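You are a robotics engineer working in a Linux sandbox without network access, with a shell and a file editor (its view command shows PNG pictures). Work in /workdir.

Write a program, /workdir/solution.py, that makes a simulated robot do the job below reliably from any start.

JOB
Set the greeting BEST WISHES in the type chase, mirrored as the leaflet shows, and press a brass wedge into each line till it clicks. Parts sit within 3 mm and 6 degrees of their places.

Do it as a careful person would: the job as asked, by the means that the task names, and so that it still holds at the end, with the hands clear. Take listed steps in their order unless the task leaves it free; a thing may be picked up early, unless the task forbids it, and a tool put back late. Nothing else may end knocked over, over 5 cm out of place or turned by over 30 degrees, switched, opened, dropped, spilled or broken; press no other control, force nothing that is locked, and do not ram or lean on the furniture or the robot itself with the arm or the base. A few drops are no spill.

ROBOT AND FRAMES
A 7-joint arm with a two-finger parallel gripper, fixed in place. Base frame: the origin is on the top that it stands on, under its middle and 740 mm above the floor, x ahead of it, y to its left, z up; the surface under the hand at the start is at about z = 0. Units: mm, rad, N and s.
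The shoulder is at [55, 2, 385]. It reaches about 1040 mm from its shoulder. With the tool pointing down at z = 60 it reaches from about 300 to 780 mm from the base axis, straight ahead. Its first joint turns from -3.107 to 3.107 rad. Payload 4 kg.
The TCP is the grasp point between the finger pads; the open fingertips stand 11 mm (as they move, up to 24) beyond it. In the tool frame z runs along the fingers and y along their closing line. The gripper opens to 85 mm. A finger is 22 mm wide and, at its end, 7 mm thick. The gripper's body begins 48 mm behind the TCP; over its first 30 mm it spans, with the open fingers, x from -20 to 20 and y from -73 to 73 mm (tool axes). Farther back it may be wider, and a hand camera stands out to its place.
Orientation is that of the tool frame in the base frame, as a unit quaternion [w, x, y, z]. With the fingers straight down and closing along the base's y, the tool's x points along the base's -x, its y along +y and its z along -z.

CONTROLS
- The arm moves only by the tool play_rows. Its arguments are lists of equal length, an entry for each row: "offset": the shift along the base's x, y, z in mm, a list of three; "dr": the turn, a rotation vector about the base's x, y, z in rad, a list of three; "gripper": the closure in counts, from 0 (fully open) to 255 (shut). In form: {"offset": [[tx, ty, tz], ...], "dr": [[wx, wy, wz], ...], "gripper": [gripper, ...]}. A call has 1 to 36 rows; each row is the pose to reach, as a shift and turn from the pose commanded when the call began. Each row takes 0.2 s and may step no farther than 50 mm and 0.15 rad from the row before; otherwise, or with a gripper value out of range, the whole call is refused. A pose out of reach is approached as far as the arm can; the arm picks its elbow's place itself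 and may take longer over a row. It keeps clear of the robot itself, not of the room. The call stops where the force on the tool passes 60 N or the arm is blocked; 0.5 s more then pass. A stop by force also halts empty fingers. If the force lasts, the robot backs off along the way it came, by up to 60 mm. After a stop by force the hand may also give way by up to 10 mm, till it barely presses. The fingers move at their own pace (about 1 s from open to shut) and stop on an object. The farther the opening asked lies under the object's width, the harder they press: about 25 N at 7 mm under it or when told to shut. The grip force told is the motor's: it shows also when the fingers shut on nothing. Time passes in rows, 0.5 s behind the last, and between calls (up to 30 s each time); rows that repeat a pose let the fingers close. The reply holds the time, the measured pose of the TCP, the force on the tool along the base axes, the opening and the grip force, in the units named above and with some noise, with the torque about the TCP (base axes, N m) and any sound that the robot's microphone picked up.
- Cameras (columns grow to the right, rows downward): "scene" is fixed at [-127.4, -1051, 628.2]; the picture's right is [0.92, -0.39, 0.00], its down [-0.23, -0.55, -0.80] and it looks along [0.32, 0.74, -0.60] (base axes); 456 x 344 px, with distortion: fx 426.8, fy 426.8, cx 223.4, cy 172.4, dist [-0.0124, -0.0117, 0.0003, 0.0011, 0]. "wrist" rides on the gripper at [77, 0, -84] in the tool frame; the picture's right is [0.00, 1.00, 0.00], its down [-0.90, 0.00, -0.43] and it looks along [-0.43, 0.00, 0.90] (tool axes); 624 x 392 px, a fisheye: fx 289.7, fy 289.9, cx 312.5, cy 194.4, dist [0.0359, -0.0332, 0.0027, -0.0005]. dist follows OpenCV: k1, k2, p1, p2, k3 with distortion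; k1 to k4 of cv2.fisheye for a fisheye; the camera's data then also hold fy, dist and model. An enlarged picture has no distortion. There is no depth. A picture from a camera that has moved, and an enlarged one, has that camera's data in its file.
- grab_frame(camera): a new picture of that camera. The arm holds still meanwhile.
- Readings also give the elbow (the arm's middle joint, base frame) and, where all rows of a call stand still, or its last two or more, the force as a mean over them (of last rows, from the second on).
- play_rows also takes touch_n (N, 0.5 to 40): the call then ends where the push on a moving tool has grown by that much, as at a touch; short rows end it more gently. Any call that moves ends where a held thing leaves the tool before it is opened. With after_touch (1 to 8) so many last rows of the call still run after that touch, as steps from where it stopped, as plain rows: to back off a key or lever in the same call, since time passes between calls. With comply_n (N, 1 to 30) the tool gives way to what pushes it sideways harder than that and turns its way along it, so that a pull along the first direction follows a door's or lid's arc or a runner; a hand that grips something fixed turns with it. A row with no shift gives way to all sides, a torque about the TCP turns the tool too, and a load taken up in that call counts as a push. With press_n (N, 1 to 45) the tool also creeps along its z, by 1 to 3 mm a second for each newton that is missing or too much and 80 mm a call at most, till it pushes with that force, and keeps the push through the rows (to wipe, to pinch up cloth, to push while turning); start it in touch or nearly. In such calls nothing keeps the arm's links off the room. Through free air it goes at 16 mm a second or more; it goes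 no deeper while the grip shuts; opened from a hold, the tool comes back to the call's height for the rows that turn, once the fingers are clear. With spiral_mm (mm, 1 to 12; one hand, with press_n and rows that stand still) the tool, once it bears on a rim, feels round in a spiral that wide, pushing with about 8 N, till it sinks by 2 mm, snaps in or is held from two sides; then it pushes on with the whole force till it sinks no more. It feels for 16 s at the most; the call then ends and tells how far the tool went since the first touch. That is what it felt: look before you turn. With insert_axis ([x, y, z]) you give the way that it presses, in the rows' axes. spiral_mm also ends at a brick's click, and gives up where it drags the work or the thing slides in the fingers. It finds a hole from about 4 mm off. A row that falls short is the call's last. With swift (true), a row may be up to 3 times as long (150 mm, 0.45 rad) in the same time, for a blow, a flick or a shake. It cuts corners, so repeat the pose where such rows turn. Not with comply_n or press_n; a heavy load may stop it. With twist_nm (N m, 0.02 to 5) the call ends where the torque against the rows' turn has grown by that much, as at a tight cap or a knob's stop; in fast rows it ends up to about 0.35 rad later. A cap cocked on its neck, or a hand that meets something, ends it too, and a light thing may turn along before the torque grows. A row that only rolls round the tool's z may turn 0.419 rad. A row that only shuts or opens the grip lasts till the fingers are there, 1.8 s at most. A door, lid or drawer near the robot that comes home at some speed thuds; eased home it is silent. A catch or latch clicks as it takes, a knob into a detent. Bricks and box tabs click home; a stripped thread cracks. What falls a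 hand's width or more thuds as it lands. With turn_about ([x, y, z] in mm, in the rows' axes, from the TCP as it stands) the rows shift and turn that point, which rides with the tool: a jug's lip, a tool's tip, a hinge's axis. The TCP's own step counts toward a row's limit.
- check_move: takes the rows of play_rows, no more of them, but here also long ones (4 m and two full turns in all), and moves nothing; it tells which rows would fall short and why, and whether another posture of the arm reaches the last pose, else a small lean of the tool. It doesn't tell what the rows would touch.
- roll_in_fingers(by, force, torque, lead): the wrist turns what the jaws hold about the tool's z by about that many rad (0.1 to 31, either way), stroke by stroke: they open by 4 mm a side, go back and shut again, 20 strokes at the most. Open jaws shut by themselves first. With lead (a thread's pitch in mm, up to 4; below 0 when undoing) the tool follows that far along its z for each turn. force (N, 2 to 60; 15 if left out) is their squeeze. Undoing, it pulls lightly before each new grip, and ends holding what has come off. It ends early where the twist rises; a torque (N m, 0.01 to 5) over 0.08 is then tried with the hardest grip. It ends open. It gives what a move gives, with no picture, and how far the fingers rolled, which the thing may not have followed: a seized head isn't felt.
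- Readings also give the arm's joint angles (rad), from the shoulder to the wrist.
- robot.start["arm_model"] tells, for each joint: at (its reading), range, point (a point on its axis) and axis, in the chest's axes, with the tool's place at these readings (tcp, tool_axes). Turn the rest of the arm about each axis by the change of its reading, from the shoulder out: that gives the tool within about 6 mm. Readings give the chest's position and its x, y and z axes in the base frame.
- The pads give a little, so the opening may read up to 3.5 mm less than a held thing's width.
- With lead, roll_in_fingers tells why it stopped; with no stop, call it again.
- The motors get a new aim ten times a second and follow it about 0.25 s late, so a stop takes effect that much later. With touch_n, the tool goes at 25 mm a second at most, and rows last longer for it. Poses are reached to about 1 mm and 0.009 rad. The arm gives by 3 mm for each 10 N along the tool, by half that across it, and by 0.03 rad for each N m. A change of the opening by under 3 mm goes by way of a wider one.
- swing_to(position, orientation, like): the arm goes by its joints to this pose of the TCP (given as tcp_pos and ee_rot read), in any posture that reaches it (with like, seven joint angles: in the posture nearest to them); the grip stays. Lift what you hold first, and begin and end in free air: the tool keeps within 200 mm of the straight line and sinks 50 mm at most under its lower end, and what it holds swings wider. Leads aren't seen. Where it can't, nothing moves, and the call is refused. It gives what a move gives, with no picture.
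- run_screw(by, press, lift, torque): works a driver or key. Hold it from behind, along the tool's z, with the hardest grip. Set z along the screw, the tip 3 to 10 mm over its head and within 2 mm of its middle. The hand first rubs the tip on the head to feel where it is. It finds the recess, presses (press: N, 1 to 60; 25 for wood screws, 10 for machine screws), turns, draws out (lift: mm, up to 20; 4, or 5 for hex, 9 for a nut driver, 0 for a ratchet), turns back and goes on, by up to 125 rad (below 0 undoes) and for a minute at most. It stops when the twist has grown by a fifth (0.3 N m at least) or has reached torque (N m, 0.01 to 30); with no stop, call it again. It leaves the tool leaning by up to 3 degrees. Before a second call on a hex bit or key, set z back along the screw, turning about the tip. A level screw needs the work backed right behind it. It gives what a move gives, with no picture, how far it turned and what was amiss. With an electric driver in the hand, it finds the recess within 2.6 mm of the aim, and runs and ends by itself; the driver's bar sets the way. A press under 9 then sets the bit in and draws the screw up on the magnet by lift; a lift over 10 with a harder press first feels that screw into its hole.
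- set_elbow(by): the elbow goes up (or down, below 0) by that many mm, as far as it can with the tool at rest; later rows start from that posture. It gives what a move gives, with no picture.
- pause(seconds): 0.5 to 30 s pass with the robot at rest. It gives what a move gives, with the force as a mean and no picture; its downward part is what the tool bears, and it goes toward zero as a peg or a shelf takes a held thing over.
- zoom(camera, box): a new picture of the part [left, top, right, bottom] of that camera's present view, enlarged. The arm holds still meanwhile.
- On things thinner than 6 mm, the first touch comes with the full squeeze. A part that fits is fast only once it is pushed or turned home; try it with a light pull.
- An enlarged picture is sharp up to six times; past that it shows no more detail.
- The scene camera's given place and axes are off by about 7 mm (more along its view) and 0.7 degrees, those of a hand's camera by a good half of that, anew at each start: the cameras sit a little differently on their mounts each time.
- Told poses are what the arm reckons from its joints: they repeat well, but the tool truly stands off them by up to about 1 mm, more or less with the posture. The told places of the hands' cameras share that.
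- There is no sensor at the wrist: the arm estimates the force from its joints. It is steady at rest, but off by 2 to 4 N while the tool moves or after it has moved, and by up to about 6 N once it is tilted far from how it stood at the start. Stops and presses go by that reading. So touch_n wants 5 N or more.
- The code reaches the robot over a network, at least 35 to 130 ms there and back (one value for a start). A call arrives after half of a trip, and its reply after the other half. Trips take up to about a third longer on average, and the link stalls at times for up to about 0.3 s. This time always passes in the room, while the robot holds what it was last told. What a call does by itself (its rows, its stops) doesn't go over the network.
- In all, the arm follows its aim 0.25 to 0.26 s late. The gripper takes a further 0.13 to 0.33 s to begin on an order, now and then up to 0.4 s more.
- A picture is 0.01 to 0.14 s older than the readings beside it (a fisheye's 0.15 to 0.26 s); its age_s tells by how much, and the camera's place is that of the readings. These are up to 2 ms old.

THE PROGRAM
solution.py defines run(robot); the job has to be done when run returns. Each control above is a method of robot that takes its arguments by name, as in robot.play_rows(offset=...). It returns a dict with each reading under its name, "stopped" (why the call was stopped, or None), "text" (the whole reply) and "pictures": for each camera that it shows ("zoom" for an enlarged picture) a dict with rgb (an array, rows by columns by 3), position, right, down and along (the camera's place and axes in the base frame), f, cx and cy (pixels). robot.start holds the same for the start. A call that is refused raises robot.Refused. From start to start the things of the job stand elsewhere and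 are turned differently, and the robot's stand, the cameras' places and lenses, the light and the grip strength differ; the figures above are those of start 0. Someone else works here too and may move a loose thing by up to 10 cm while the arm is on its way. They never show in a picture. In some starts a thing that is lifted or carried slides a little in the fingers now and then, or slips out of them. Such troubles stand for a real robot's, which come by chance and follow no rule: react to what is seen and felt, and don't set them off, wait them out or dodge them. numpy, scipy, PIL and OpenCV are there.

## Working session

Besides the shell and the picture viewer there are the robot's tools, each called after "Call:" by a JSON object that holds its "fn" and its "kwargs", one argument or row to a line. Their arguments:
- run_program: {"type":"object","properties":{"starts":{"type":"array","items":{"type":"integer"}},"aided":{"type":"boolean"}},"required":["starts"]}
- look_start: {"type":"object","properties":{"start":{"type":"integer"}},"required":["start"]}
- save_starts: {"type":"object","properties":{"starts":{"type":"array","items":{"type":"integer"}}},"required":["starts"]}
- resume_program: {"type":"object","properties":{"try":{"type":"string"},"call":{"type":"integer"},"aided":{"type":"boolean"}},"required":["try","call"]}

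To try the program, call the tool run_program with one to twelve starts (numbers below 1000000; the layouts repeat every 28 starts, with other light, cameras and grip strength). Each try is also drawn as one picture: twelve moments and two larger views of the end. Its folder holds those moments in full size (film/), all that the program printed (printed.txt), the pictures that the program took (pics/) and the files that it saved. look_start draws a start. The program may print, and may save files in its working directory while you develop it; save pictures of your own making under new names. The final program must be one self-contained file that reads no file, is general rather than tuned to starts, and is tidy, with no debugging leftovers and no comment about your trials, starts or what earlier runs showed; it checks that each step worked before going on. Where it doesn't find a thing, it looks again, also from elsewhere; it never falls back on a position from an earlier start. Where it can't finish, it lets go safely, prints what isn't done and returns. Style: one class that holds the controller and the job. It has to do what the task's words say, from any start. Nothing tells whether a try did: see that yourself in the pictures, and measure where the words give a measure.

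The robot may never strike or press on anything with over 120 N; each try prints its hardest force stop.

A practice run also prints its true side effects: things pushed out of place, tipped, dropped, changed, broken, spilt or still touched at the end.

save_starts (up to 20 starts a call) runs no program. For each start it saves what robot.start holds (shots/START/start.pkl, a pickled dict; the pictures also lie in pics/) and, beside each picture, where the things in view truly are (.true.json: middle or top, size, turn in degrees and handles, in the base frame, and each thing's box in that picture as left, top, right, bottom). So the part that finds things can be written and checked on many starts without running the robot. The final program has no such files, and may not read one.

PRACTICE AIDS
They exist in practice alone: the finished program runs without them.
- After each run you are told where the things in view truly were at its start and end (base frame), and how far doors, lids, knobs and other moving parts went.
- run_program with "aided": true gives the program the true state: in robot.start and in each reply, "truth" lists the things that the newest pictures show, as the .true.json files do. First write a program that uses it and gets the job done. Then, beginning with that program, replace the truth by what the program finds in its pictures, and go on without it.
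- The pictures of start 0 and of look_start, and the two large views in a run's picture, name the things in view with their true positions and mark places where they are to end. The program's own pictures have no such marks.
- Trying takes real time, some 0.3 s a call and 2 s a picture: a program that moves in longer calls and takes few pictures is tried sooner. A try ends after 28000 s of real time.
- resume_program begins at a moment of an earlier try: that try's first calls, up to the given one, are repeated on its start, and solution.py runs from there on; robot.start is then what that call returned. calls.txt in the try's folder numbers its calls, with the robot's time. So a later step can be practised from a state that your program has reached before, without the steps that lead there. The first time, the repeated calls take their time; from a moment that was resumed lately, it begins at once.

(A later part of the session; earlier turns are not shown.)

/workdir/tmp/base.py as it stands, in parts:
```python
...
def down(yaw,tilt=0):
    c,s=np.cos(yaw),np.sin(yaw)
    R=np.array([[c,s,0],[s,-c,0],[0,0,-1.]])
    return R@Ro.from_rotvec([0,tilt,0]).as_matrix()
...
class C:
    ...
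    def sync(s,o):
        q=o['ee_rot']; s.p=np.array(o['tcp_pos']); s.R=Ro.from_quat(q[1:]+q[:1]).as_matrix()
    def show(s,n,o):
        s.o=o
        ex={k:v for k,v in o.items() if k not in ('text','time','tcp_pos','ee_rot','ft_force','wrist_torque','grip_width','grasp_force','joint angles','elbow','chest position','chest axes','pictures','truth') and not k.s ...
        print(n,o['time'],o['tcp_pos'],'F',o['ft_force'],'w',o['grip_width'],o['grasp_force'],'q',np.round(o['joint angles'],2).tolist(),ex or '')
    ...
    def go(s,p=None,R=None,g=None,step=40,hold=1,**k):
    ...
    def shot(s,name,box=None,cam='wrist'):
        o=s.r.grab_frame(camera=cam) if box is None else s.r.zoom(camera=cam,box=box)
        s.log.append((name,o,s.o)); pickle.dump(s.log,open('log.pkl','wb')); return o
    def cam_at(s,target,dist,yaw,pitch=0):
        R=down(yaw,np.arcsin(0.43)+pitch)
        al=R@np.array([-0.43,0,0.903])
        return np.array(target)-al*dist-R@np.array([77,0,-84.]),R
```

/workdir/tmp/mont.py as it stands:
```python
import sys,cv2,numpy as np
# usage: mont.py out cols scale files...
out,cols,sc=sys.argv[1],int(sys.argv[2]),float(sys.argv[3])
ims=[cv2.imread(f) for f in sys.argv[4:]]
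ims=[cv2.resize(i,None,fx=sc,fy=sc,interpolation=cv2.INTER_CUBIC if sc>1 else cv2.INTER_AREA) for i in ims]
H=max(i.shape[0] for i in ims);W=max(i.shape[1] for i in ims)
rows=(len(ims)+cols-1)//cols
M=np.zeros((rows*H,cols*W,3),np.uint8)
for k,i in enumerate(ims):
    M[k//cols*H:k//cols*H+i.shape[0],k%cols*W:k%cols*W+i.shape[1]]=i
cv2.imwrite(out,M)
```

```bash
cd /workdir; R=$(ls -d runs/* | tail -1); cat $R/printed.txt | cut -c1-900 | head -22; python3 tmp/mont.py tmp/a.png 3 0.8 $(ls $R/pics/*.png | tail -n +3)
```

```text
go [247, -388, 400] 1.2 [246.9, -387.7, 400.0] F [-0.4, -1.9, 1.8] w 85.1 0.2 q [-1.05, 0.3, 0.1, 1.52, -0.03, 1.32, -1.99] 
swing 14.5 [300.2, -299.9, 349.8] F [-0.1, 0.2, 4.0] w 85.1 0.1 q [1.31, -0.9, 1.37, 1.8, 0.88, 1.58, 2.32] 
{'stopped': None, 'text': 'would fall short: row 2 (row 2: joint 4 at its end (1 is at the shoulder); short by 90.0 mm and 0.0 rad; no clear posture reaches the last pose from here; it does with the tool turned by [0.0, -0.524, 0.0] rad about the base axes)', 'would fall short': 'row 2 (row 2: joint 4 at its end (1 is at the shoulder); short by 90.0 mm and 0.0 rad; no clear posture reaches the last pose from here; it does with the tool turned by [0.0, -0.524, 0.0] rad about the base axes)', 'pictures': {}}
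go [300.0, -300.0, 350.0] 18.0 [300.2, -300.4, 350.3] F [1.7, -1.5, 1.0] w 85.1 0.0 q [1.28, -0.57, 1.74, 1.8, 0.59, 1.3, 1.08] 
go [300.0, -300.0, 350.0] 21.0 [300.3, -300.2, 350.4] F [-0.8, -0.3, 2.8] w 85.1 0.1 q [1.43, -0.37, 2.11, 1.79, 0.34, 1.18, 0.05] 
go [300.0, -300.0, 350.0] 26.4 [299.7, -300.4, 350.1] F [0.8, -1.4, 3.3] w 85.1 0.0 q [1.31, -0.9, 1.37, 1.8, 0.87, 1.58, 2.32] 
go [380, -50, 300] 28.6 [380.2, -49.4, 300.0] F [0.8, -3.7, 2.2] w 85.1 0.1 q [1.93, -0.82, 1.42, 2.07, 0.83, 1.34, 2.14] 
go [380, 30, 250] 30.4 [379.4, 15.9, 259.0] F [1.4, -1.6, 2.9] w 85.1 0.2 q [1.96, -0.6, 1.41, 2.53, 1.33, 0.8, 1.6] {'out of reach, approached as far as the arm can': 'row 5 (row 5: joint 4 at its end (1 is at the shoulder); short by 16.0 mm and 0.087 rad)'}
{'position': array([274.8,  18.5, 306. ]), 'right': array([0.0307, 0.9995, 0.0083]), 'down': array([ 0.6547, -0.0263,  0.7554]), 'along': array([ 0.7553, -0.0177, -0.6552]), 'f': 688.0, 'cx': 319.8, 'cy': 502.5, 'age_s': 0.205, 'rgb': (624, 624, 3)}
go [380, 30, 250] 32.2 [380.6, 30.5, 249.7] F [0.5, -1.6, 1.2] w 85.1 0.0 q [2.23, -0.8, 1.6, 2.16, 0.9, 1.16, 2.05] 
go [380, 30, 250] 35.6 [380.5, 30.0, 250.0] F [0.1, -1.9, 1.3] w 85.1 0.0 q [2.33, -0.48, 2.0, 2.16, 0.58, 0.86, 0.88] 
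go [380, 30, 250] 38.5 [380.7, 29.9, 249.9] F [0.9, 0.8, 1.6] w 85.1 0.0 q [2.52, -0.35, 2.34, 2.15, 0.35, 0.78, -0.06] 
{'position': array([453.2,  55.8, 334.1]), 'right': array([ 0.342 , -0.9397, -0.0056]), 'down': array([-0.8459, -0.3104,  0.4338]), 'along': array([-0.4094, -0.1436, -0.901 ]), 'f': 145.5, 'cx': 311.8, 'cy': 311.8, 'age_s': 0.202, 'rgb': (624, 624, 3)}
go [380, 30, 250] 41.5 [380.4, 30.2, 249.8] F [0.6, -2.0, 2.5] w 85.1 0.2 q [2.33, -0.48, 2.0, 2.16, 0.58, 0.86, 0.88] 
go [200, -500, 150] 45.5 [200.4, -499.7, 149.5] F [0.5, -0.8, 1.2] w 85.1 0.0 q [1.27, -1.03, 2.15, 1.6, 0.96, 1.06, 2.17] 
go [200.0, -500.0, 150.0] 46.3 [200.7, -499.4, 149.5] F [0.8, -1.3, 2.1] w 85.1 0.0 q [1.27, -1.03, 2.15, 1.6, 0.96, 1.06, 2.17] {'mean force': [1.02, -1.3, 1.82]}
go [200.0, -500.0, 150.0] 47.7 [200.7, -499.4, 149.5] F [0.6, -1.0, 2.5] w 65.1 0.0 q [1.27, -1.03, 2.15, 1.6, 0.96, 1.06, 2.17] {'mean force': [0.97, -1.06, 2.27]}
go [200.0, -500.0, 150.0] 49.0 [200.7, -499.4, 149.4] F [0.3, -1.1, 2.6] w 45.3 0.2 q [1.27, -1.03, 2.15, 1.6, 0.96, 1.06, 2.17] {'mean force': [0.52, -1.15, 2.38]}
go [200.0, -500.0, 150.0] 50.2 [200.7, -499.5, 149.4] F [0.6, -0.6, 2.5] w 35.2 0.0 q [1.27, -1.03, 2.15, 1.6, 0.96, 1.06, 2.17] {'mean force': [0.59, -0.74, 2.66]}
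go [200.0, -500.0, 150.0] 51.4 [200.7, -499.5, 149.4] F [1.1, -0.4, 1.9] w 28.3 0.0 q [1.27, -1.03, 2.15, 1.6, 0.96, 1.06, 2.17] {'mean force': [0.91, -0.45, 1.93]}
go [200.0, -500.0, 150.0] 53.1 [200.6, -499.5, 149.3] F [0.3, 0.0, 1.9] w 23.2 0.0 q [1.27, -1.03, 2.15, 1.6, 0.96, 1.06, 2.17] {'mean force': [0.77, 0.05, 1.83]}
go [200.0, -500.0, 150.0] 54.9 [200.6, -499.5, 149.3] F [0.6, -0.1, 2.2] w 18.4 0.0 q [1.27, -1.03, 2.15, 1.6, 0.96, 1.06, 2.17] {'mean force': [0.54, -0.13, 2.18]}
```

View /workdir/tmp/a.png

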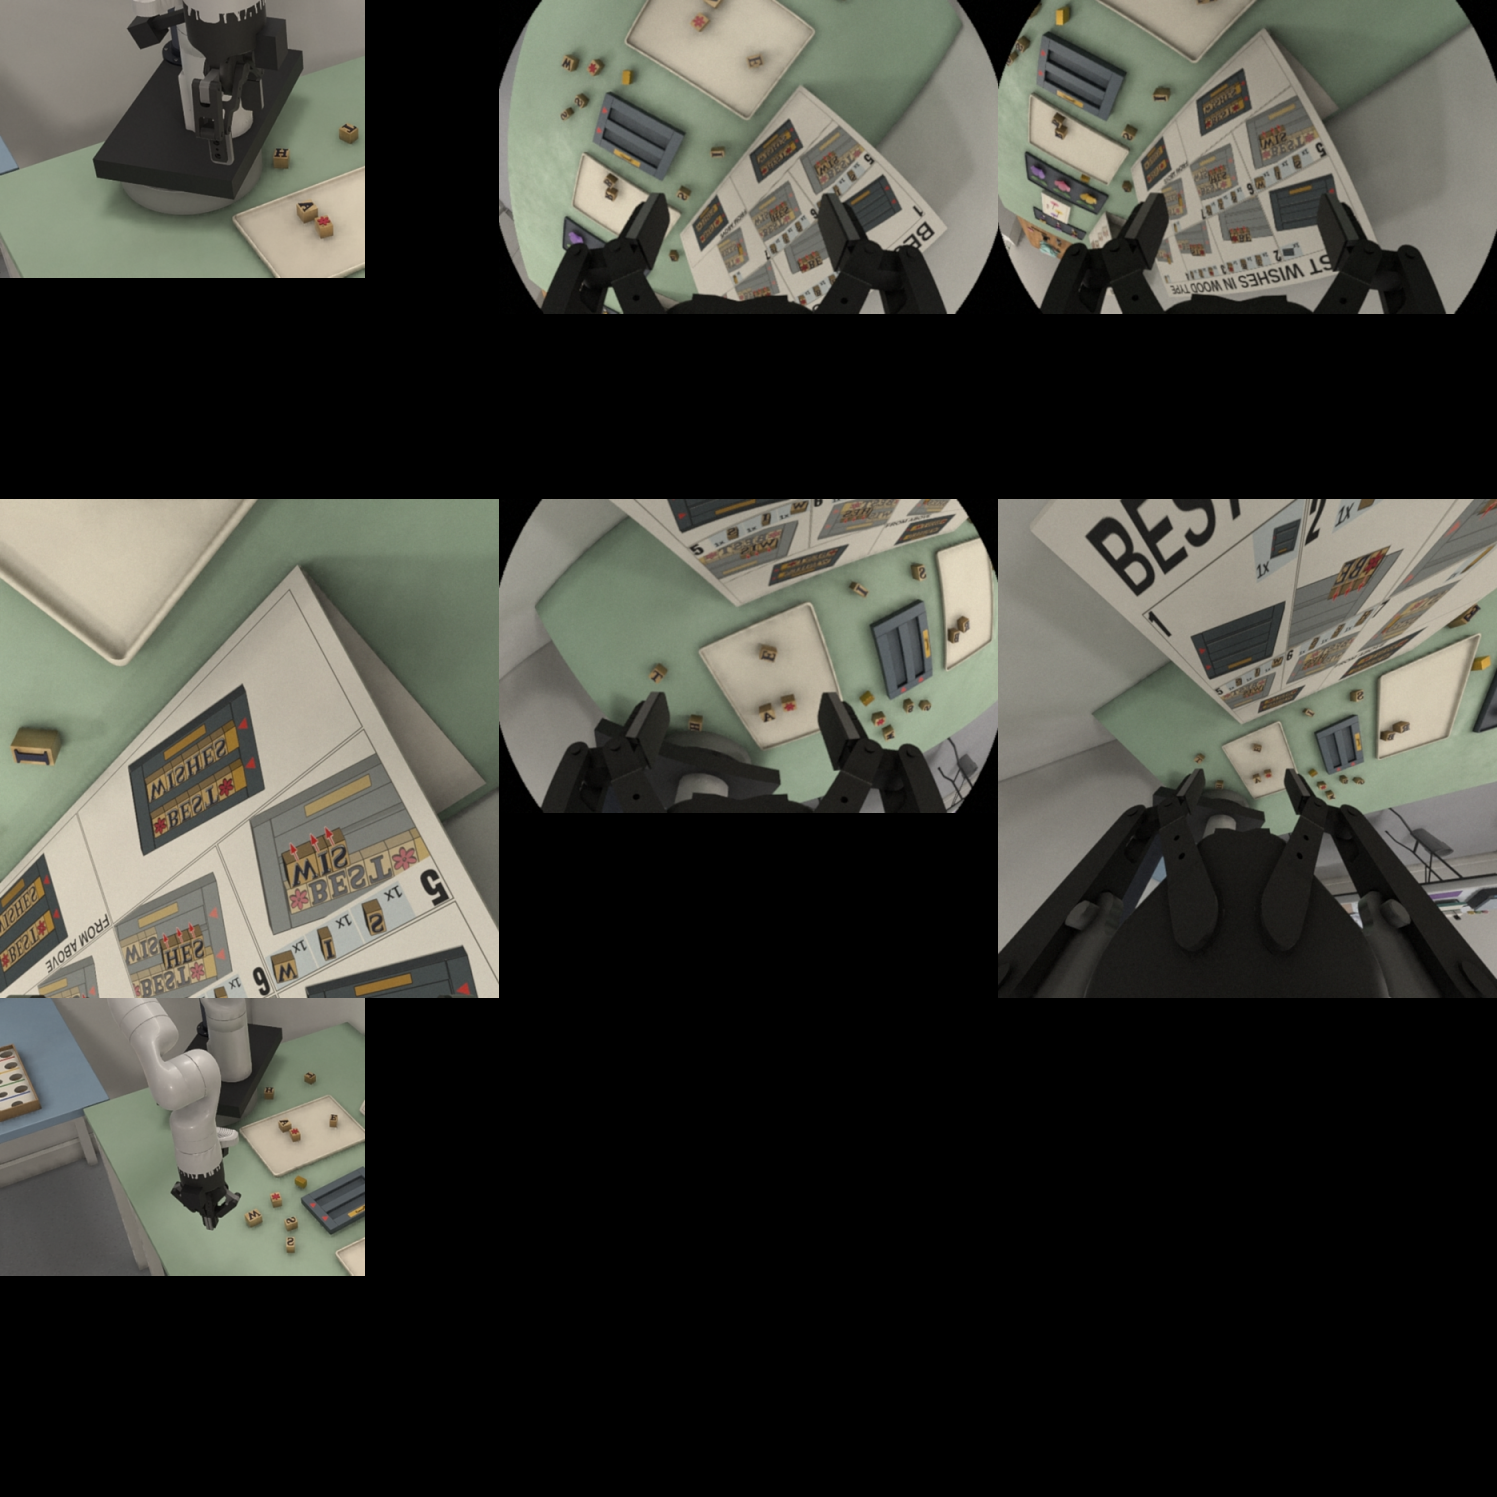

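```bash
cd /workdir; cat >> tmp/base.py <<'E'
def px(c,P,cam='wrist'):
    if cam=='wrist':
        v=c.R.T@(np.array(P,float)-c.p)-[77,0,-84]
        x=np.array([v[1],v@[-0.903,0,-0.43],v@[-0.43,0,0.903]])
        r=np.hypot(x[0],x[1]); th=np.arctan2(r,x[2]); k=[0.0359,-0.0332,0.0027,-0.0005]
        td=th*(1+k[0]*th**2+k[1]*th**4+k[2]*th**6+k[3]*th**8)
        return np.array([312.5,194.4])+289.7*td*x[:2]/max(r,1e-9), 289.7/np.linalg.norm(x)
    s=c.r.start['pictures']['scene']; v=np.array(P,float)-s['position']
    z=v@s['along']; return np.array([s['cx']+s['f']*(v@s['right'])/z,s['cy']+s['f']*(v@s['down'])/z]), s['f']/z
def look(c,name,P,half,cam='wrist'):
    u,k=px(c,P,cam); h=half*k
    W,H=(624,392) if cam=='wrist' else (456,344)
    b=[int(max(0,u[0]-h)),int(max(0,u[1]-h)),int(min(W,u[0]+h)),int(min(H,u[1]+h))]
    try: return c.shot(name,b,cam)
    except Exception as e: print('no picture',name,b,e)
E
cat tmp/base.py > solution.py; cat >> solution.py <<'E'
def run(robot):
    c=C(robot); T=robot.start['truth']; pickle.dump(robot.start,open('start.pkl','wb'))
    print(str(T)[:300])
    things={}
    for t in (T if isinstance(T,list) else sum(T.values(),[])): things[(t['name'],tuple(t['centre']))]=t
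    ch=[t for t in things.values() if t['name']=='type chase'][0]
    sc=robot.start['pictures']['scene']
    # hand from the side
    P=np.array([120,-520,330.]); v=P+[0,0,90]-sc['position']; a=np.arctan2(v[1],v[0])
    el=np.arctan2(-v[2],np.hypot(v[0],v[1]))
    c.go([200,-450,335],down(np.radians(-150)))
    Rx=Ro.from_rotvec(-el*np.array([np.sin(a),-np.cos(a),0])).as_matrix()
    for ya,gs in ((a-np.pi,(0,)),(a-np.pi/2,(0,))):
        c.go(P,down(ya))
        c.go(P,Rx@down(ya))
        for g in gs:
            look(c,'hand',P+Rx@[0,0,70],140,'scene')
        if ya==a-np.pi:
            c.go(g=150); look(c,'hand',P+Rx@[0,0,30],75,'scene'); c.shot('f150',[190,120,434,392])
            c.go(g=255); look(c,'hand',P+Rx@[0,0,30],75,'scene'); c.shot('f255',[250,200,374,330])
            c.go(g=0)
        c.go(P,down(ya))
    # chase
    cc=np.array(ch['centre'])+[0,0,9]
    for ya,d,pi in ((-45,260,0),(-120,230,-0.3),(-180,200,-0.44),(-90,170,-0.44),(-135,300,0.1),(0,220,-0.44),(45,200,-0.44),(90,200,-0.6)):
        p,R=c.cam_at(cc,d,np.radians(ya),pi)
        if ya==0: c.go([250,-300,200],down(np.radians(-60)))
        c.go(p,R,hold=2); look(c,'chase',cc,105)
    # stand
    c.go([260,-260,200],down(np.radians(-45)))
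    c.shot('stand',[150,200,474,392])
    for t in sorted(things.values(),key=lambda t:np.arctan2(t['centre'][1],t['centre'][0])):
        if 'block' in t['name'] or 'wedge' in t['name']:
            q=np.array(t['centre'],float); q[2]=t['foot_top_z'][1]
            ya=np.arctan2(q[1],q[0]-60)
            if q[0]>380: ya=np.radians(-90) 
            p,R=c.cam_at(q,300,ya,0)
            if np.hypot(p[0]-60,p[1])<330: p,R=c.cam_at(q,300,ya,-0.44)
            p[0]=min(p[0],370); 
            c.go(p,R,hold=2); look(c,t['name']+str(t['centre'])+str(t['yaw']),q,25)
    c.go([130,-520,150],down(np.radians(-80)))
    for g in (255,185,150,0):
        c.go([130,-520,40],g=g); c.go([130,-520,5],step=2,touch_n=6); o=robot.pause(seconds=0.5); c.show('pause',o); c.sync(o)
    c.go([130,-520,100])
E
python3 - <<'E'
import json
for c in ('scene',):
    for t in json.load(open(f'/workdir/shots/23/pics/000_{c}.true.json'))['things']: print(t['name'],t['centre'],t['yaw'])
E
```

```text
type chase [267.0, -269.0, 10.0] -177.0
flower block [400.0, -302.0, 12.0] -19.0
letter b block [128.0, -309.0, 12.0] -128.0
letter e block [351.0, 57.0, 12.0] -128.0
letter s block [39.0, -516.0, 12.0] 144.0
letter t block [502.0, 12.0, 12.0] -80.0
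flower block [377.0, -552.0, 16.0] -59.0
letter w block [100.0, -411.0, 12.0] 73.0
letter i block [280.0, -542.0, 16.0] 153.0
letter s block [426.0, -559.0, 12.0] -176.0
letter h block [389.0, -139.0, 16.0] 179.0
letter e block [328.0, -584.0, 16.0] -158.0
letter s block [272.0, -106.0, 16.0] -17.0
brass wedge [442.0, -66.0, 11.0] -76.0
brass wedge [65.0, -622.0, 11.0] -95.0
letter r block [246.0, -500.0, 16.0] -83.0
```

Call:
{"fn": "run_program", "kwargs": {
  "starts": [23],
  "aided": true
}}

```text
start 23: the program ran to its end; ended at 109 s after 79 calls; force stops 0; side effects: none; picture: runs/007_start23/film.png
truly, at the start (base frame, mm): type chase middle [267.0, -269.0, 10.0], turned -177.0 degrees; flower block middle [400.0, -302.0, 12.0], turned -19.0 degrees; letter b block middle [128.0, -309.0, 12.0], turned -128.0 degrees; letter e block middle [351.0, 57.0, 12.0], turned -128.0 degrees; letter s block middle [39.0, -516.0, 12.0], turned 144.0 degrees; letter t block middle [502.0, 12.0, 12.0], turned -80.0 degrees; flower block middle [377.0, -552.0, 16.0], turned -59.0 degrees; letter w block middle [100.0, -411.0, 12.0], turned 73.0 degrees; letter i block middle [280.0, -542.0, 16.0], turned 153.0 degrees; letter s block middle [426.0, -559.0, 12.0], turned -176.0 degrees; letter h block middle [389.0, -139.0, 16.0], turned 179.0 degrees; letter e block middle [328.0, -584.0, 16.0], turned -158.0 degrees; letter s block middle [272.0, -106.0, 16.0], turned -17.0 degrees; brass wedge middle [442.0, -66.0, 11.0], turned -76.0 degrees; brass wedge middle [65.0, -622.0, 11.0], turned -95.0 degrees; letter r block middle [246.0, -500.0, 16.0], turned -83.0 degrees
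truly, at the end (base frame, mm): type chase middle [267.0, -269.0, 10.0], turned -177.0 degrees; flower block middle [400.0, -302.0, 12.0], turned -19.0 degrees; letter b block middle [128.0, -309.0, 12.0], turned -128.0 degrees; letter e block middle [351.0, 57.0, 12.0], turned -128.0 degrees; letter s block middle [39.0, -516.0, 12.0], turned 144.0 degrees; flower block middle [377.0, -552.0, 16.0], turned -59.0 degrees; letter w block middle [100.0, -411.0, 12.0], turned 73.0 degrees; letter i block middle [280.0, -542.0, 16.0], turned 153.0 degrees; letter s block middle [426.0, -559.0, 12.0], turned -176.0 degrees; letter h block middle [389.0, -139.0, 16.0], turned 179.0 degrees; letter e block middle [328.0, -584.0, 16.0], turned -158.0 degrees; letter s block middle [272.0, -106.0, 16.0], turned -17.0 degrees; brass wedge middle [65.0, -622.0, 11.0], turned -95.0 degrees; letter r block middle [246.0, -500.0, 16.0], turned -83.0 degrees; cream type tray middle [275.0, -543.0, 6.0], turned -91.0 degrees; large purple petal layer middle [184.0, -754.0, 12.0], turned -50.0 degrees
s was asked; the commanded pose now lies on the row's line, as far along as the tool got"}
pause 93.4 [130.8, -520.1, 24.0] F [-0.6, 0.9, 1.0] w 0.0 32.2 q [-0.95, 1.21, 0.88, 1.59, -1.12, 0.92, 0.85] {'mean force': [-0.77, 0.81, 1.04]}
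go [130, -520, 40] 94.4 [129.5, -519.7, 39.9] F [-0.9, -0.3, 0.1] w 22.8 0.0 q [-0.94, 1.18, 0.89, 1.6, -1.1, 0.93, 0.84] 
go [130, -520, 5] 95.9 [129.3, -519.9, 36.0] F [-2.1, -0.7, 1.1] w 22.8 0.2 q [-0.95, 1.19, 0.88, 1.59, -1.1, 0.93, 0.85] {'stopped': "stopped in row 5: the force on the tool changed by as much as was asked; the commanded pose now lies on the row's line, as far along as the tool got", 'stopped in row 5': "the force on the tool changed by as much as was asked; the commanded pose now lies on the row's line, as far along as the tool got"}
pause 97.0 [129.5, -519.9, 36.0] F [-1.9, -1.1, 1.1] w 22.8 0.1 q [-0.95, 1.19, 0.88, 1.59, -1.1, 0.93, 0.85] {'mean force': [-1.96, -1.07, 1.21]}
go [130, -520, 40] 98.4 [130.6, -520.4, 40.0] F [0.1, -0.1, 0.2] w 34.7 0.0 q [-0.94, 1.18, 0.89, 1.59, -1.09, 0.93, 0.83] 
go [130, -520, 5] 100.1 [130.1, -520.2, 35.0] F [-0.6, 0.4, 0.7] w 34.7 0.1 q [-0.95, 1.19, 0.88, 1.59, -1.1, 0.93, 0.83] {'stopped': "stopped in row 5: the force on the tool changed by as much as was asked; the commanded pose now lies on the row's line, as far along as the tool got", 'stopped in row 5': "the force on the tool changed by as much as was asked; the commanded pose now lies on the row's line, as far along as the tool got"}
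pause 101.1 [130.3, -520.2, 35.0] F [-0.8, 0.4, 0.8] w 34.7 0.0 q [-0.95, 1.19, 0.88, 1.59, -1.1, 0.92, 0.83] {'mean force': [-0.71, 0.29, 0.84]}
go [130, -520, 40] 102.6 [129.6, -519.7, 40.2] F [-0.7, -0.2, 0.1] w 85.1 0.0 q [-0.94, 1.18, 0.88, 1.6, -1.09, 0.93, 0.83] 
go [130, -520, 5] 106.2 [130.2, -519.3, 15.0] F [-0.9, -0.3, 1.7] w 85.1 0.0 q [-0.96, 1.22, 0.85, 1.58, -1.12, 0.89, 0.85] {'stopped': "stopped in row 15: the force on the tool changed by as much as was asked; the commanded pose now lies on the row's line, as far along as the tool got", 'stopped in row 15': "the force on the tool changed by as much as was asked; the commanded pose now lies on the row's line, as far along as the tool got"}
pause 107.2 [130.2, -519.3, 15.1] F [-0.8, -0.2, 1.9] w 85.1 0.1 q [-0.96, 1.22, 0.85, 1.58, -1.12, 0.89, 0.85] {'mean force': [-0.84, -0.38, 1.86]}
go [130, -520, 100] 108.6 [129.9, -520.7, 99.7] F [-1.0, 0.2, 0.0] w 85.1 0.0 q [-0.92, 1.08, 0.95, 1.59, -1.0, 1.01, 0.78]
```

```bash
cd /workdir; R=runs/007_start23; cut -c1-200 $R/printed.txt | sed -n '2,48p' | awk '{print}' | sed 's/F \[[^]]*\] w [0-9.]* [0-9.]*//' ; python3 - <<'E'
import pickle,cv2
L=pickle.load(open('/workdir/runs/007_start23/log.pkl','rb'))
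for i,(n,o,st) in enumerate(L):
    p=list(o['pictures'].values())[0]; cv2.imwrite(f'/workdir/tmp/d{i:02d}.png',p['rgb'][...,::-1]); print(i,n,p['f'],end='; ')
E
python3 tmp/mont.py tmp/a.png 4 0.7 tmp/d0[0-5].png tmp/d14.png tmp/d06.png
```

```text
go [200, -450, 335] 1.8 [199.2, -450.3, 334.2]  q [-1.26, 0.45, 0.03, 1.52, -0.02, 1.18, -1.33] 
go [120.0, -520.0, 330.0] 3.1 [119.0, -520.3, 329.8]  q [-1.48, 0.57, -0.04, 1.33, 0.02, 1.25, -0.84] 
go [120.0, -520.0, 330.0] 4.8 [120.2, -520.2, 330.0]  q [-1.0, 0.42, 0.23, 1.76, 0.59, 0.78, -1.47] 
go [120.0, -520.0, 330.0] 6.7 [120.1, -520.1, 329.7]  q [-1.0, 0.42, 0.23, 1.76, 0.59, 0.78, -1.47] {'mean force': [0.73, -1.56, -0.92]}
go [120.0, -520.0, 330.0] 8.3 [120.1, -520.1, 329.7]  q [-1.0, 0.42, 0.23, 1.76, 0.59, 0.78, -1.47] {'mean force': [0.65, -1.61, -1.14]}
go [120.0, -520.0, 330.0] 10.8 [120.2, -520.1, 329.6]  q [-1.0, 0.42, 0.23, 1.76, 0.59, 0.78, -1.47] {'mean force': [0.65, -1.72, -1.28]}
go [120.0, -520.0, 330.0] 12.6 [119.5, -519.9, 329.8]  q [-1.48, 0.56, -0.03, 1.33, 0.01, 1.24, -0.84] 
go [120.0, -520.0, 330.0] 15.9 [119.8, -519.7, 329.7]  q [-1.68, 0.6, -0.39, 1.32, 0.23, 1.26, 0.57] 
go [120.0, -520.0, 330.0] 17.7 [119.8, -519.8, 330.4]  q [-1.3, 0.42, -0.18, 1.75, 0.79, 0.88, -0.06] 
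go [120.0, -520.0, 330.0] 19.5 [119.6, -520.1, 330.6]  q [-1.68, 0.6, -0.38, 1.32, 0.22, 1.26, 0.57] 
go [243.4, -245.4, 170.1] 23.5 [225.8, -284.1, 192.2]  q [-1.56, 0.38, -0.47, 2.53, -0.3, -0.08, 0.69] {'out of reach, approached as far as the arm can': 'row 8 (row 8: j
go [265.1, -272.3, 144.6] 26.7 [265.7, -272.6, 145.6]  q [-0.14, 0.71, 0.94, 2.26, -0.92, 0.54, -0.33] {'mean force': [-0.69, -0.32, -0.01]}
go [258.4, -269.0, 115.6] 29.6 [259.3, -269.0, 116.1]  q [-0.23, 0.87, 1.03, 2.25, -1.19, 0.78, -1.02] {'mean force': [-0.23, 0.27, 0.42]}
go [267.0, -264.8, 88.5] 33.2 [267.6, -264.9, 88.6]  q [-0.44, 0.79, 0.65, 2.25, -1.13, 0.48, 0.44] {'mean force': [-1.36, -0.51, -0.76]}
go [304.0, -232.0, 205.8] 35.9 [304.5, -231.0, 207.0]  q [0.53, 1.18, 1.56, 2.09, -0.77, 1.04, -1.01] {'mean force': [-0.5, -1.16, -0.2]}
go [250, -300, 200] 38.9 [250.7, -300.2, 200.7]  q [-0.32, 0.58, 0.96, 2.12, -0.68, 0.79, 0.66] 
go [284.1, -269.0, 133.7] 41.6 [284.9, -268.6, 134.2]  q [-0.52, 0.62, 0.49, 2.19, -0.65, 0.47, 1.53] {'mean force': [-0.61, 0.44, -0.38]}
go [273.1, -262.9, 115.6] 44.1 [273.8, -262.5, 116.3]  q [-0.74, 0.63, 0.2, 2.23, -0.41, 0.32, 2.08] {'mean force': [-0.21, -0.65, -0.45]}
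go [267.0, -245.1, 113.0] 46.5 [267.9, -245.1, 113.8]  q [-0.63, 0.61, 0.18, 2.4, -0.03, 0.03, 2.38] {'mean force': [0.34, 0.35, 0.2]}
go [260, -260, 200] 51.1 [260.5, -259.6, 200.0]  q [-0.18, 0.54, 1.0, 2.21, -0.69, 0.74, 0.87] 
go [40.4, -482.6, 214.1] 53.8 [41.1, -482.4, 214.3]  q [-0.98, 0.58, 0.88, 2.16, -1.39, 0.46, 1.3] {'mean force': [-0.15, -1.16, -1.34]}
go [64.7, -588.6, 212.1] 55.4 [65.2, -588.9, 212.5]  q [-1.0, 0.78, 0.9, 1.81, -1.22, 0.63, 1.0] {'mean force': [1.02, -1.05, -0.54]}
go [96.8, -377.7, 214.1] 57.6 [97.6, -377.1, 214.4]  q [-0.79, 0.39, 0.86, 2.47, -1.73, 0.32, 1.74] {'mean force': [-0.07, -0.63, -0.48]}
go [139.0, -359.0, 210.1] 60.0 [139.7, -359.3, 210.6]  q [-0.61, 0.62, 1.07, 2.08, -0.72, 0.86, 0.75] {'mean force': [-0.52, 0.4, 0.35]}
go [234.3, -468.7, 218.1] 61.9 [234.8, -468.4, 218.1]  q [-0.69, 0.55, 0.73, 2.1, -1.22, 0.39, 1.14] {'mean force': [0.0, -1.07, -0.69]}
go [267.4, -511.0, 218.1] 63.4 [267.9, -510.3, 218.3]  q [-0.66, 0.65, 0.76, 1.93, -1.13, 0.48, 0.99] {'mean force': [0.1, -1.57, -0.83]}
go [314.1, -553.6, 218.1] 64.8 [315.0, -553.4, 218.6]  q [-0.65, 0.75, 0.78, 1.73, -1.06, 0.58, 0.86] {'mean force': [0.62, -0.45, 0.08]}
go [360.4, -523.0, 218.1] 66.3 [360.8, -523.3, 218.8]  q [-0.56, 0.74, 0.77, 1.75, -1.06, 0.57, 0.88] {'mean force': [-0.38, -0.72, -0.64]}
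go [370.0, -525.6, 214.1] 68.3 [370.7, -525.7, 214.6]  q [-0.3, 0.94, 1.09, 1.64, -0.94, 0.7, 0.08] {'mean force': [-0.54, -1.14, 0.5]}
go [370.0, -268.6, 214.1] 70.7 [369.7, -268.8, 214.8]  q [0.44, 0.81, 1.33, 2.19, -0.91, 0.56, -0.16] {'mean force': [0.08, -1.15, 0.4]}
go [317.8, -128.9, 214.1] 73.8 [318.5, -129.1, 214.5]  q [0.33, 0.41, 1.03, 2.31, -0.56, 0.68, 0.64] {'mean force': [-1.8, 0.32, -0.76]}
go [370.0, -105.6, 218.1] 76.8 [371.2, -105.5, 218.4]  q [1.02, 0.91, 1.52, 2.27, -0.78, 0.74, -0.62] {'mean force': [0.58, -0.78, -0.39]}
go [370.0, -32.6, 212.1] 78.3 [370.4, -33.0, 212.7]  q [1.22, 1.0, 1.56, 2.24, -0.78, 0.89, -0.82] {'mean force': [0.04, -0.48, 0.08]}
go [370.0, 45.4, 214.1] 79.7 [370.0, 45.3, 214.6]  q [1.4, 1.07, 1.57, 2.14, -0.74, 1.06, -1.05] {'mean force': [0.26, -0.74, -0.31]}
go [370.0, 66.8, 210.1] 83.6 [371.2, 66.9, 210.9]  q [0.92, 0.45, 0.93, 2.23, -0.57, 0.7, 0.61] {'mean force': [-1.11, -0.19, 0.15]}
go [130, -520, 150] 87.8 [129.9, -519.6, 150.3]  q [-0.89, 1.0, 1.01, 1.58, -0.93, 1.1, 0.75] 
go [130, -520, 40] 89.6 [130.3, -519.8, 40.4]  q [-0.94, 1.18, 0.88, 1.59, -1.09, 0.93, 0.83] 
go [130, -520, 5] 92.4 [130.6, -520.1, 24.0]  q [-0.95, 1.21, 0.88, 1.59, -1.12, 0.92, 0.84] {'stopped': "stopped in row 11: the force on the tool changed by as much as wa
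pause 93.4 [130.8, -520.1, 24.0]  q [-0.95, 1.21, 0.88, 1.59, -1.12, 0.92, 0.85] {'mean force': [-0.77, 0.81, 1.04]}
go [130, -520, 40] 94.4 [129.5, -519.7, 39.9]  q [-0.94, 1.18, 0.89, 1.6, -1.1, 0.93, 0.84] 
go [130, -520, 5] 95.9 [129.3, -519.9, 36.0]  q [-0.95, 1.19, 0.88, 1.59, -1.1, 0.93, 0.85] {'stopped': "stopped in row 5: the force on the tool changed by as much as was
pause 97.0 [129.5, -519.9, 36.0]  q [-0.95, 1.19, 0.88, 1.59, -1.1, 0.93, 0.85] {'mean force': [-1.96, -1.07, 1.21]}
go [130, -520, 40] 98.4 [130.6, -520.4, 40.0]  q [-0.94, 1.18, 0.89, 1.59, -1.09, 0.93, 0.83] 
go [130, -520, 5] 100.1 [130.1, -520.2, 35.0]  q [-0.95, 1.19, 0.88, 1.59, -1.1, 0.93, 0.83] {'stopped': "stopped in row 5: the force on the tool changed by as much as was
pause 101.1 [130.3, -520.2, 35.0]  q [-0.95, 1.19, 0.88, 1.59, -1.1, 0.92, 0.83] {'mean force': [-0.71, 0.29, 0.84]}
go [130, -520, 40] 102.6 [129.6, -519.7, 40.2]  q [-0.94, 1.18, 0.88, 1.6, -1.09, 0.93, 0.83] 
go [130, -520, 5] 106.2 [130.2, -519.3, 15.0]  q [-0.96, 1.22, 0.85, 1.58, -1.12, 0.89, 0.85] {'stopped': "stopped in row 15: the force on the tool changed by as much as 
0 hand 1130.8; 1 hand 2115.2; 2 f150 546.5; 3 hand 2115.2; 4 f255 1272.0; 5 hand 1130.8; 6 chase 735.9; 7 chase 594.4; 8 chase 488.3; 9 chase 375.2; 10 chase 827.9; 11 chase 559.8; 12 chase 488.3; 13 chase 488.3; 14 stand 412.0; 15 letter s block[39.0, -516.0, 12.0]144.0 2327.8; 16 brass wedge[65.0, -622.0, 11.0]-95.0 2327.8; 17 letter w block[100.0, -411.0, 12.0]73.0 2327.8; 18 letter b block[128.0, -309.0, 12.0]-128.0 2327.8; 19 letter r block[246.0, -500.0, 16.0]-83.0 2327.8; 20 letter i block[280.0, -542.0, 16.0]153.0 2327.8; 21 letter e block[328.0, -584.0, 16.0]-158.0 2327.8; 22 flower block[377.0, -552.0, 16.0]-59.0 2327.8; 23 letter s block[426.0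, -559.0, 12.0]-176.0 2327.8; 24 flower block[400.0, -302.0, 12.0]-19.0 2327.8; 25 letter s block[272.0, -106.0, 16.0]-17.0 2327.8; 26 letter h block[389.0, -139.0, 16.0]179.0 2327.8; 27 brass wedge[442.0, -66.0, 11.0]-76.0 2327.8; 28 letter t block[502.0, 12.0, 12.0]-80.0 2327.8; 29 letter e block[351.0, 57.0, 12.0]-128.0 2327.8; 
```

View /workdir/tmp/a.png

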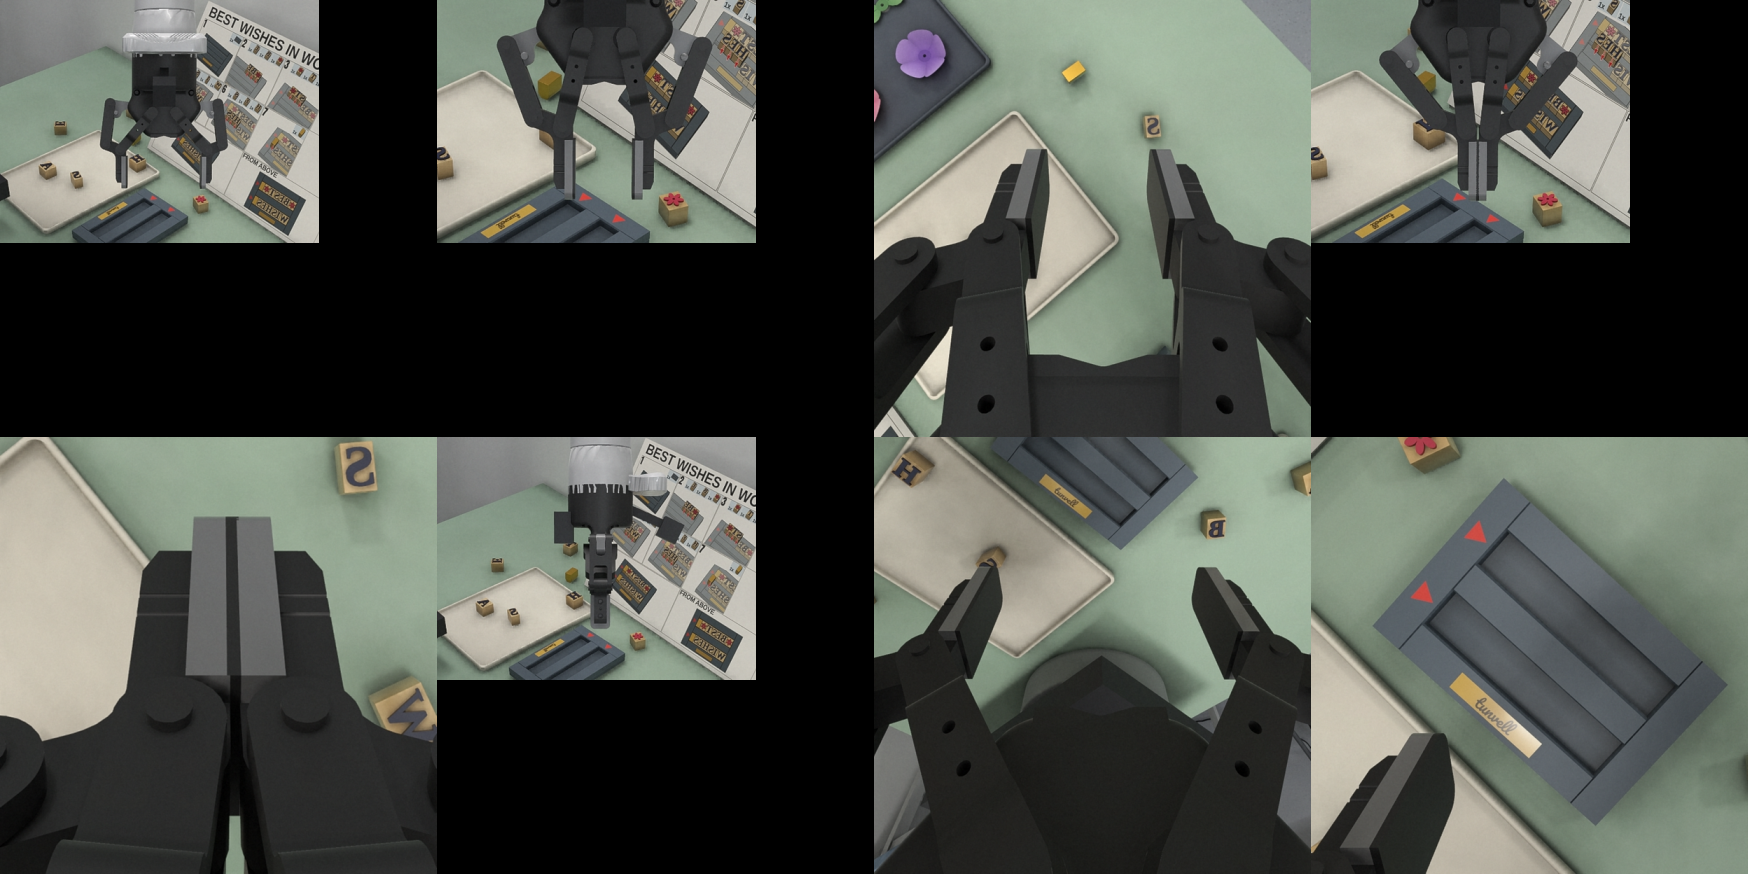

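```bash
cd /workdir; cat > tmp/geo.py <<'E'
import pickle,cv2,numpy as np
from scipy.spatial.transform import Rotation as Ro
def pose(o):
    q=o['ee_rot']; return np.array(o['tcp_pos']),Ro.from_quat(q[1:]+q[:1]).as_matrix()
def proj(p,P):
    v=np.asarray(P,float)-p['position']; z=v@p['along']
    return np.stack([p['cx']+p['f']*(v@p['right'])/z,p['cy']+p['f']*(v@p['down'])/z],-1)
def rect(p,o,a,b,ra,rb,s,grid=None):
    A,B=np.meshgrid(np.arange(ra[0],ra[1],1/s),np.arange(rb[0],rb[1],1/s))
    u=proj(p,np.array(o)+A[...,None]*a+B[...,None]*b).astype(np.float32)
    im=cv2.remap(p['rgb'],u[...,0],u[...,1],cv2.INTER_CUBIC)
    if grid:
        im=im.copy()
        for x in np.arange(np.ceil(ra[0]/grid)*grid,ra[1],grid):
            X=int(round((x-ra[0])*s)); im[::3,X]=(255,255,0); cv2.putText(im,str(int(x)),(X+1,10),0,0.33,(255,0,0),1)
        for y in np.arange(np.ceil(rb[0]/grid)*grid,rb[1],grid):
            Y=int(round((y-rb[0])*s)); im[Y,::3]=(255,255,0); cv2.putText(im,str(int(y)),(0,Y-1),0,0.33,(255,0,0),1)
    return im
def pic(e): return list(e[1]['pictures'].values())[0]
E
cat > tmp/h.py <<'E'
from geo import *
L=pickle.load(open('/workdir/runs/007_start23/log.pkl','rb'))
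ims=[]
for i,ax in ((0,1),(5,0),(1,1)):
    p,R=pose(L[i][2]); im=rect(pic(L[i]),p,R[:,ax],R[:,2],(-120,120),(-220,50),2.2,20)
    ims.append((255*(im/255.)**0.6).astype(np.uint8))
cv2.imwrite('a.png',np.hstack(ims)[...,::-1])
st=pickle.load(open('/workdir/runs/007_start23/start.pkl','rb'))
m=st['arm_model']
def fk(q):
    R=np.eye(3);t=np.zeros(3);ax=[];pt=[]
    for a,p,d in zip(np.array(m['axis']),np.array(m['point']),q-np.array(m['at'])):
        a=a/np.linalg.norm(a); ax.append(R@a); pt.append(R@p+t); Q=Ro.from_rotvec(a*d).as_matrix(); t=R@(p-Q@p)+t; R=R@Q
    P=R@m['tcp']+t; J=np.vstack([np.cross(ax,P-np.array(pt)).T,np.array(ax).T])
    return P+st['chest position'],R@np.array(m['tool_axes']).T,J
S=[e[2] for e in L]
for a,b in zip(S[:-1],S[1:]):
    q=np.array(a['joint angles']); p0,R0=pose(a); p1,R1=pose(b)
    if np.allclose(p0,p1,atol=1) and np.allclose(R0,R1,atol=.01): continue
    w=Ro.from_matrix(R1@R0.T).as_rotvec()
    for t in np.linspace(0,1,60):
        P,R,J=fk(q); e=np.r_[p0+(p1-p0)*t-P,Ro.from_matrix(Ro.from_rotvec(w*t).as_matrix()@R0@R.T).as_rotvec()]
        q=q+np.linalg.pinv(J)@e
    print(np.round(q-b['joint angles'],2),np.round(np.array(b['joint angles'])-a['joint angles'],2)[[2,6]],np.round(fk(np.array(b['joint angles']))[0]-p1,1))
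E
cd tmp; python3 h.py
```

```text
[ 0.06 -0.01  0.09  0.   -0.04 -0.02  0.03] [-0.41  1.41] [-0.7  0.5 -0. ]
[ 0.13 -0.02  0.17  0.    0.81 -0.01 -0.81] [-0.29  0.75] [ 0.1 -0.3  0.3]
[-0.02 -0.02 -0.04 -0.    0.04 -0.02 -0.04] [ 1.41 -1.02] [-0.1  0.2 -0.3]
[ 0. -0. -0. -0.  0. -0. -0.] [ 0.09 -0.69] [-0.1  0.4 -0.1]
[ 0.    0.    0.    0.   -0.01  0.    0.01] [-0.39  1.46] [-0.4 -0.6  0.3]
[-0.01 -0.08 -0.08 -0.    0.08 -0.07 -0.09] [ 0.92 -1.45] [ 0.6 -0.1 -0. ]
[-0.1  -0.02 -0.14 -0.    0.17 -0.05 -0.16] [-1.07  2.53] [-0.4 -0.4  0.1]
[ 0.01 -0.    0.02  0.   -0.03  0.    0.03] [-0.29  0.55] [-0.3  0.1 -0.4]
[ 0.    0.    0.    0.   -0.04  0.    0.04] [-0.02  0.3 ] [ 0.  -0.5  0.2]
[-0.03 -0.02 -0.05 -0.    0.03 -0.02 -0.04] [ 0.82 -1.51] [-0.1  0.3  0. ]
[-0. -0. -0.  0.  0. -0.  0.] [-0.12  0.43] [ 0.6 -0.3  0.5]
[ 0.  0.  0. -0.  0. -0. -0.] [ 0.02 -0.3 ] [-0.7  0.8 -0.4]
[ 0.01  0.    0.01  0.   -0.    0.    0.  ] [-0.04  0.74] [-0.5  0.5 -0.3]
[ 0.    0.01  0.01 -0.   -0.01  0.01  0.01] [ 0.21 -0.99] [ 0.3  0.2 -0. ]
[ 0.02  0.01  0.03  0.   -0.02  0.02  0.02] [-0.35  0.39] [-0.3 -0.3  0.2]
[ 0.    0.    0.    0.   -0.01  0.    0.01] [ 0.04 -0.15] [-0.4 -0.2 -0.1]
[ 0.    0.    0.01  0.   -0.01  0.    0.01] [ 0.02 -0.13] [-0.1 -0.2  0.2]
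[-0.01 -0.   -0.01  0.    0.01 -0.01 -0.01] [-0.01  0.02] [-0.1  0.3 -0.2]
[ 0.01  0.01  0.01  0.   -0.01  0.01  0.01] [ 0.32 -0.8 ] [-0.1 -0.3  0.6]
[-0.   -0.01 -0.01  0.    0.01 -0.01 -0.02] [ 0.24 -0.23] [ 0.1 -0.1 -0. ]
[ 0.01  0.    0.01  0.   -0.01  0.    0.01] [-0.3   0.79] [-0.5 -0.1  0. ]
[-0. -0. -0.  0.  0. -0.  0.] [ 0.49 -1.26] [ 0.4 -0.1  0.1]
[-0.   -0.01 -0.01 -0.    0.01 -0.01 -0.01] [ 0.04 -0.19] [ 0.2 -0.1 -0.1]
[ 0.    0.01  0.01 -0.   -0.01  0.01  0.01] [ 0.02 -0.23] [-0.2 -0.9  0.1]
[ 0.    0.    0.01 -0.   -0.01  0.    0.01] [-0.64  1.65] [-0.5 -0.3  0. ]
```

View /workdir/tmp/a.png

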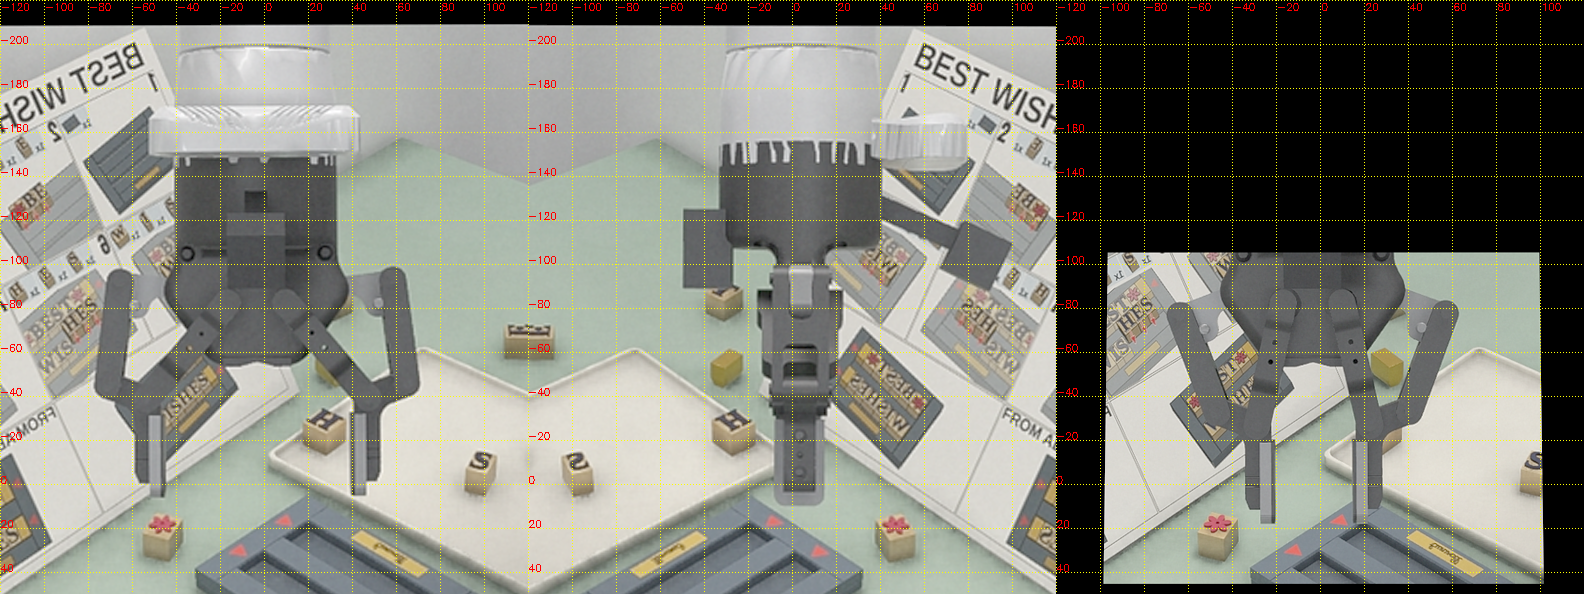

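```bash
cd /workdir/tmp; cat > h.py <<'E'
from geo import *
import re
L=pickle.load(open('/workdir/runs/007_start23/log.pkl','rb'))
ims=[]
a=np.radians(-177); ex=np.array([np.cos(a),np.sin(a),0]); ey=np.array([-np.sin(a),np.cos(a),0])
for i in (7,10):
    ims.append(rect(pic(L[i]),[267,-269,19],ex,-ey,(-100,100),(-68,68),4,10))
top=np.hstack(ims)
ims=[]
for e in L[15:]:
    m=re.match(r'(.*)(\[.*\])(.*)',e[0]); c=np.array(eval(m[2])); a=np.radians(float(m[3])); c[2]+=10
    ex=np.array([np.cos(a),np.sin(a),0]); ey=np.array([-np.sin(a),np.cos(a),0])
    ims.append(rect(pic(e),c,ex,-ey,(-20,20),(-20,20),5))
ims.append(ims[0]*0)
cv2.imwrite('a.png',np.vstack([top,np.hstack(ims[:8]),np.hstack(ims[8:])])[...,::-1])
E
python3 h.py
```

```text
(no output)
```

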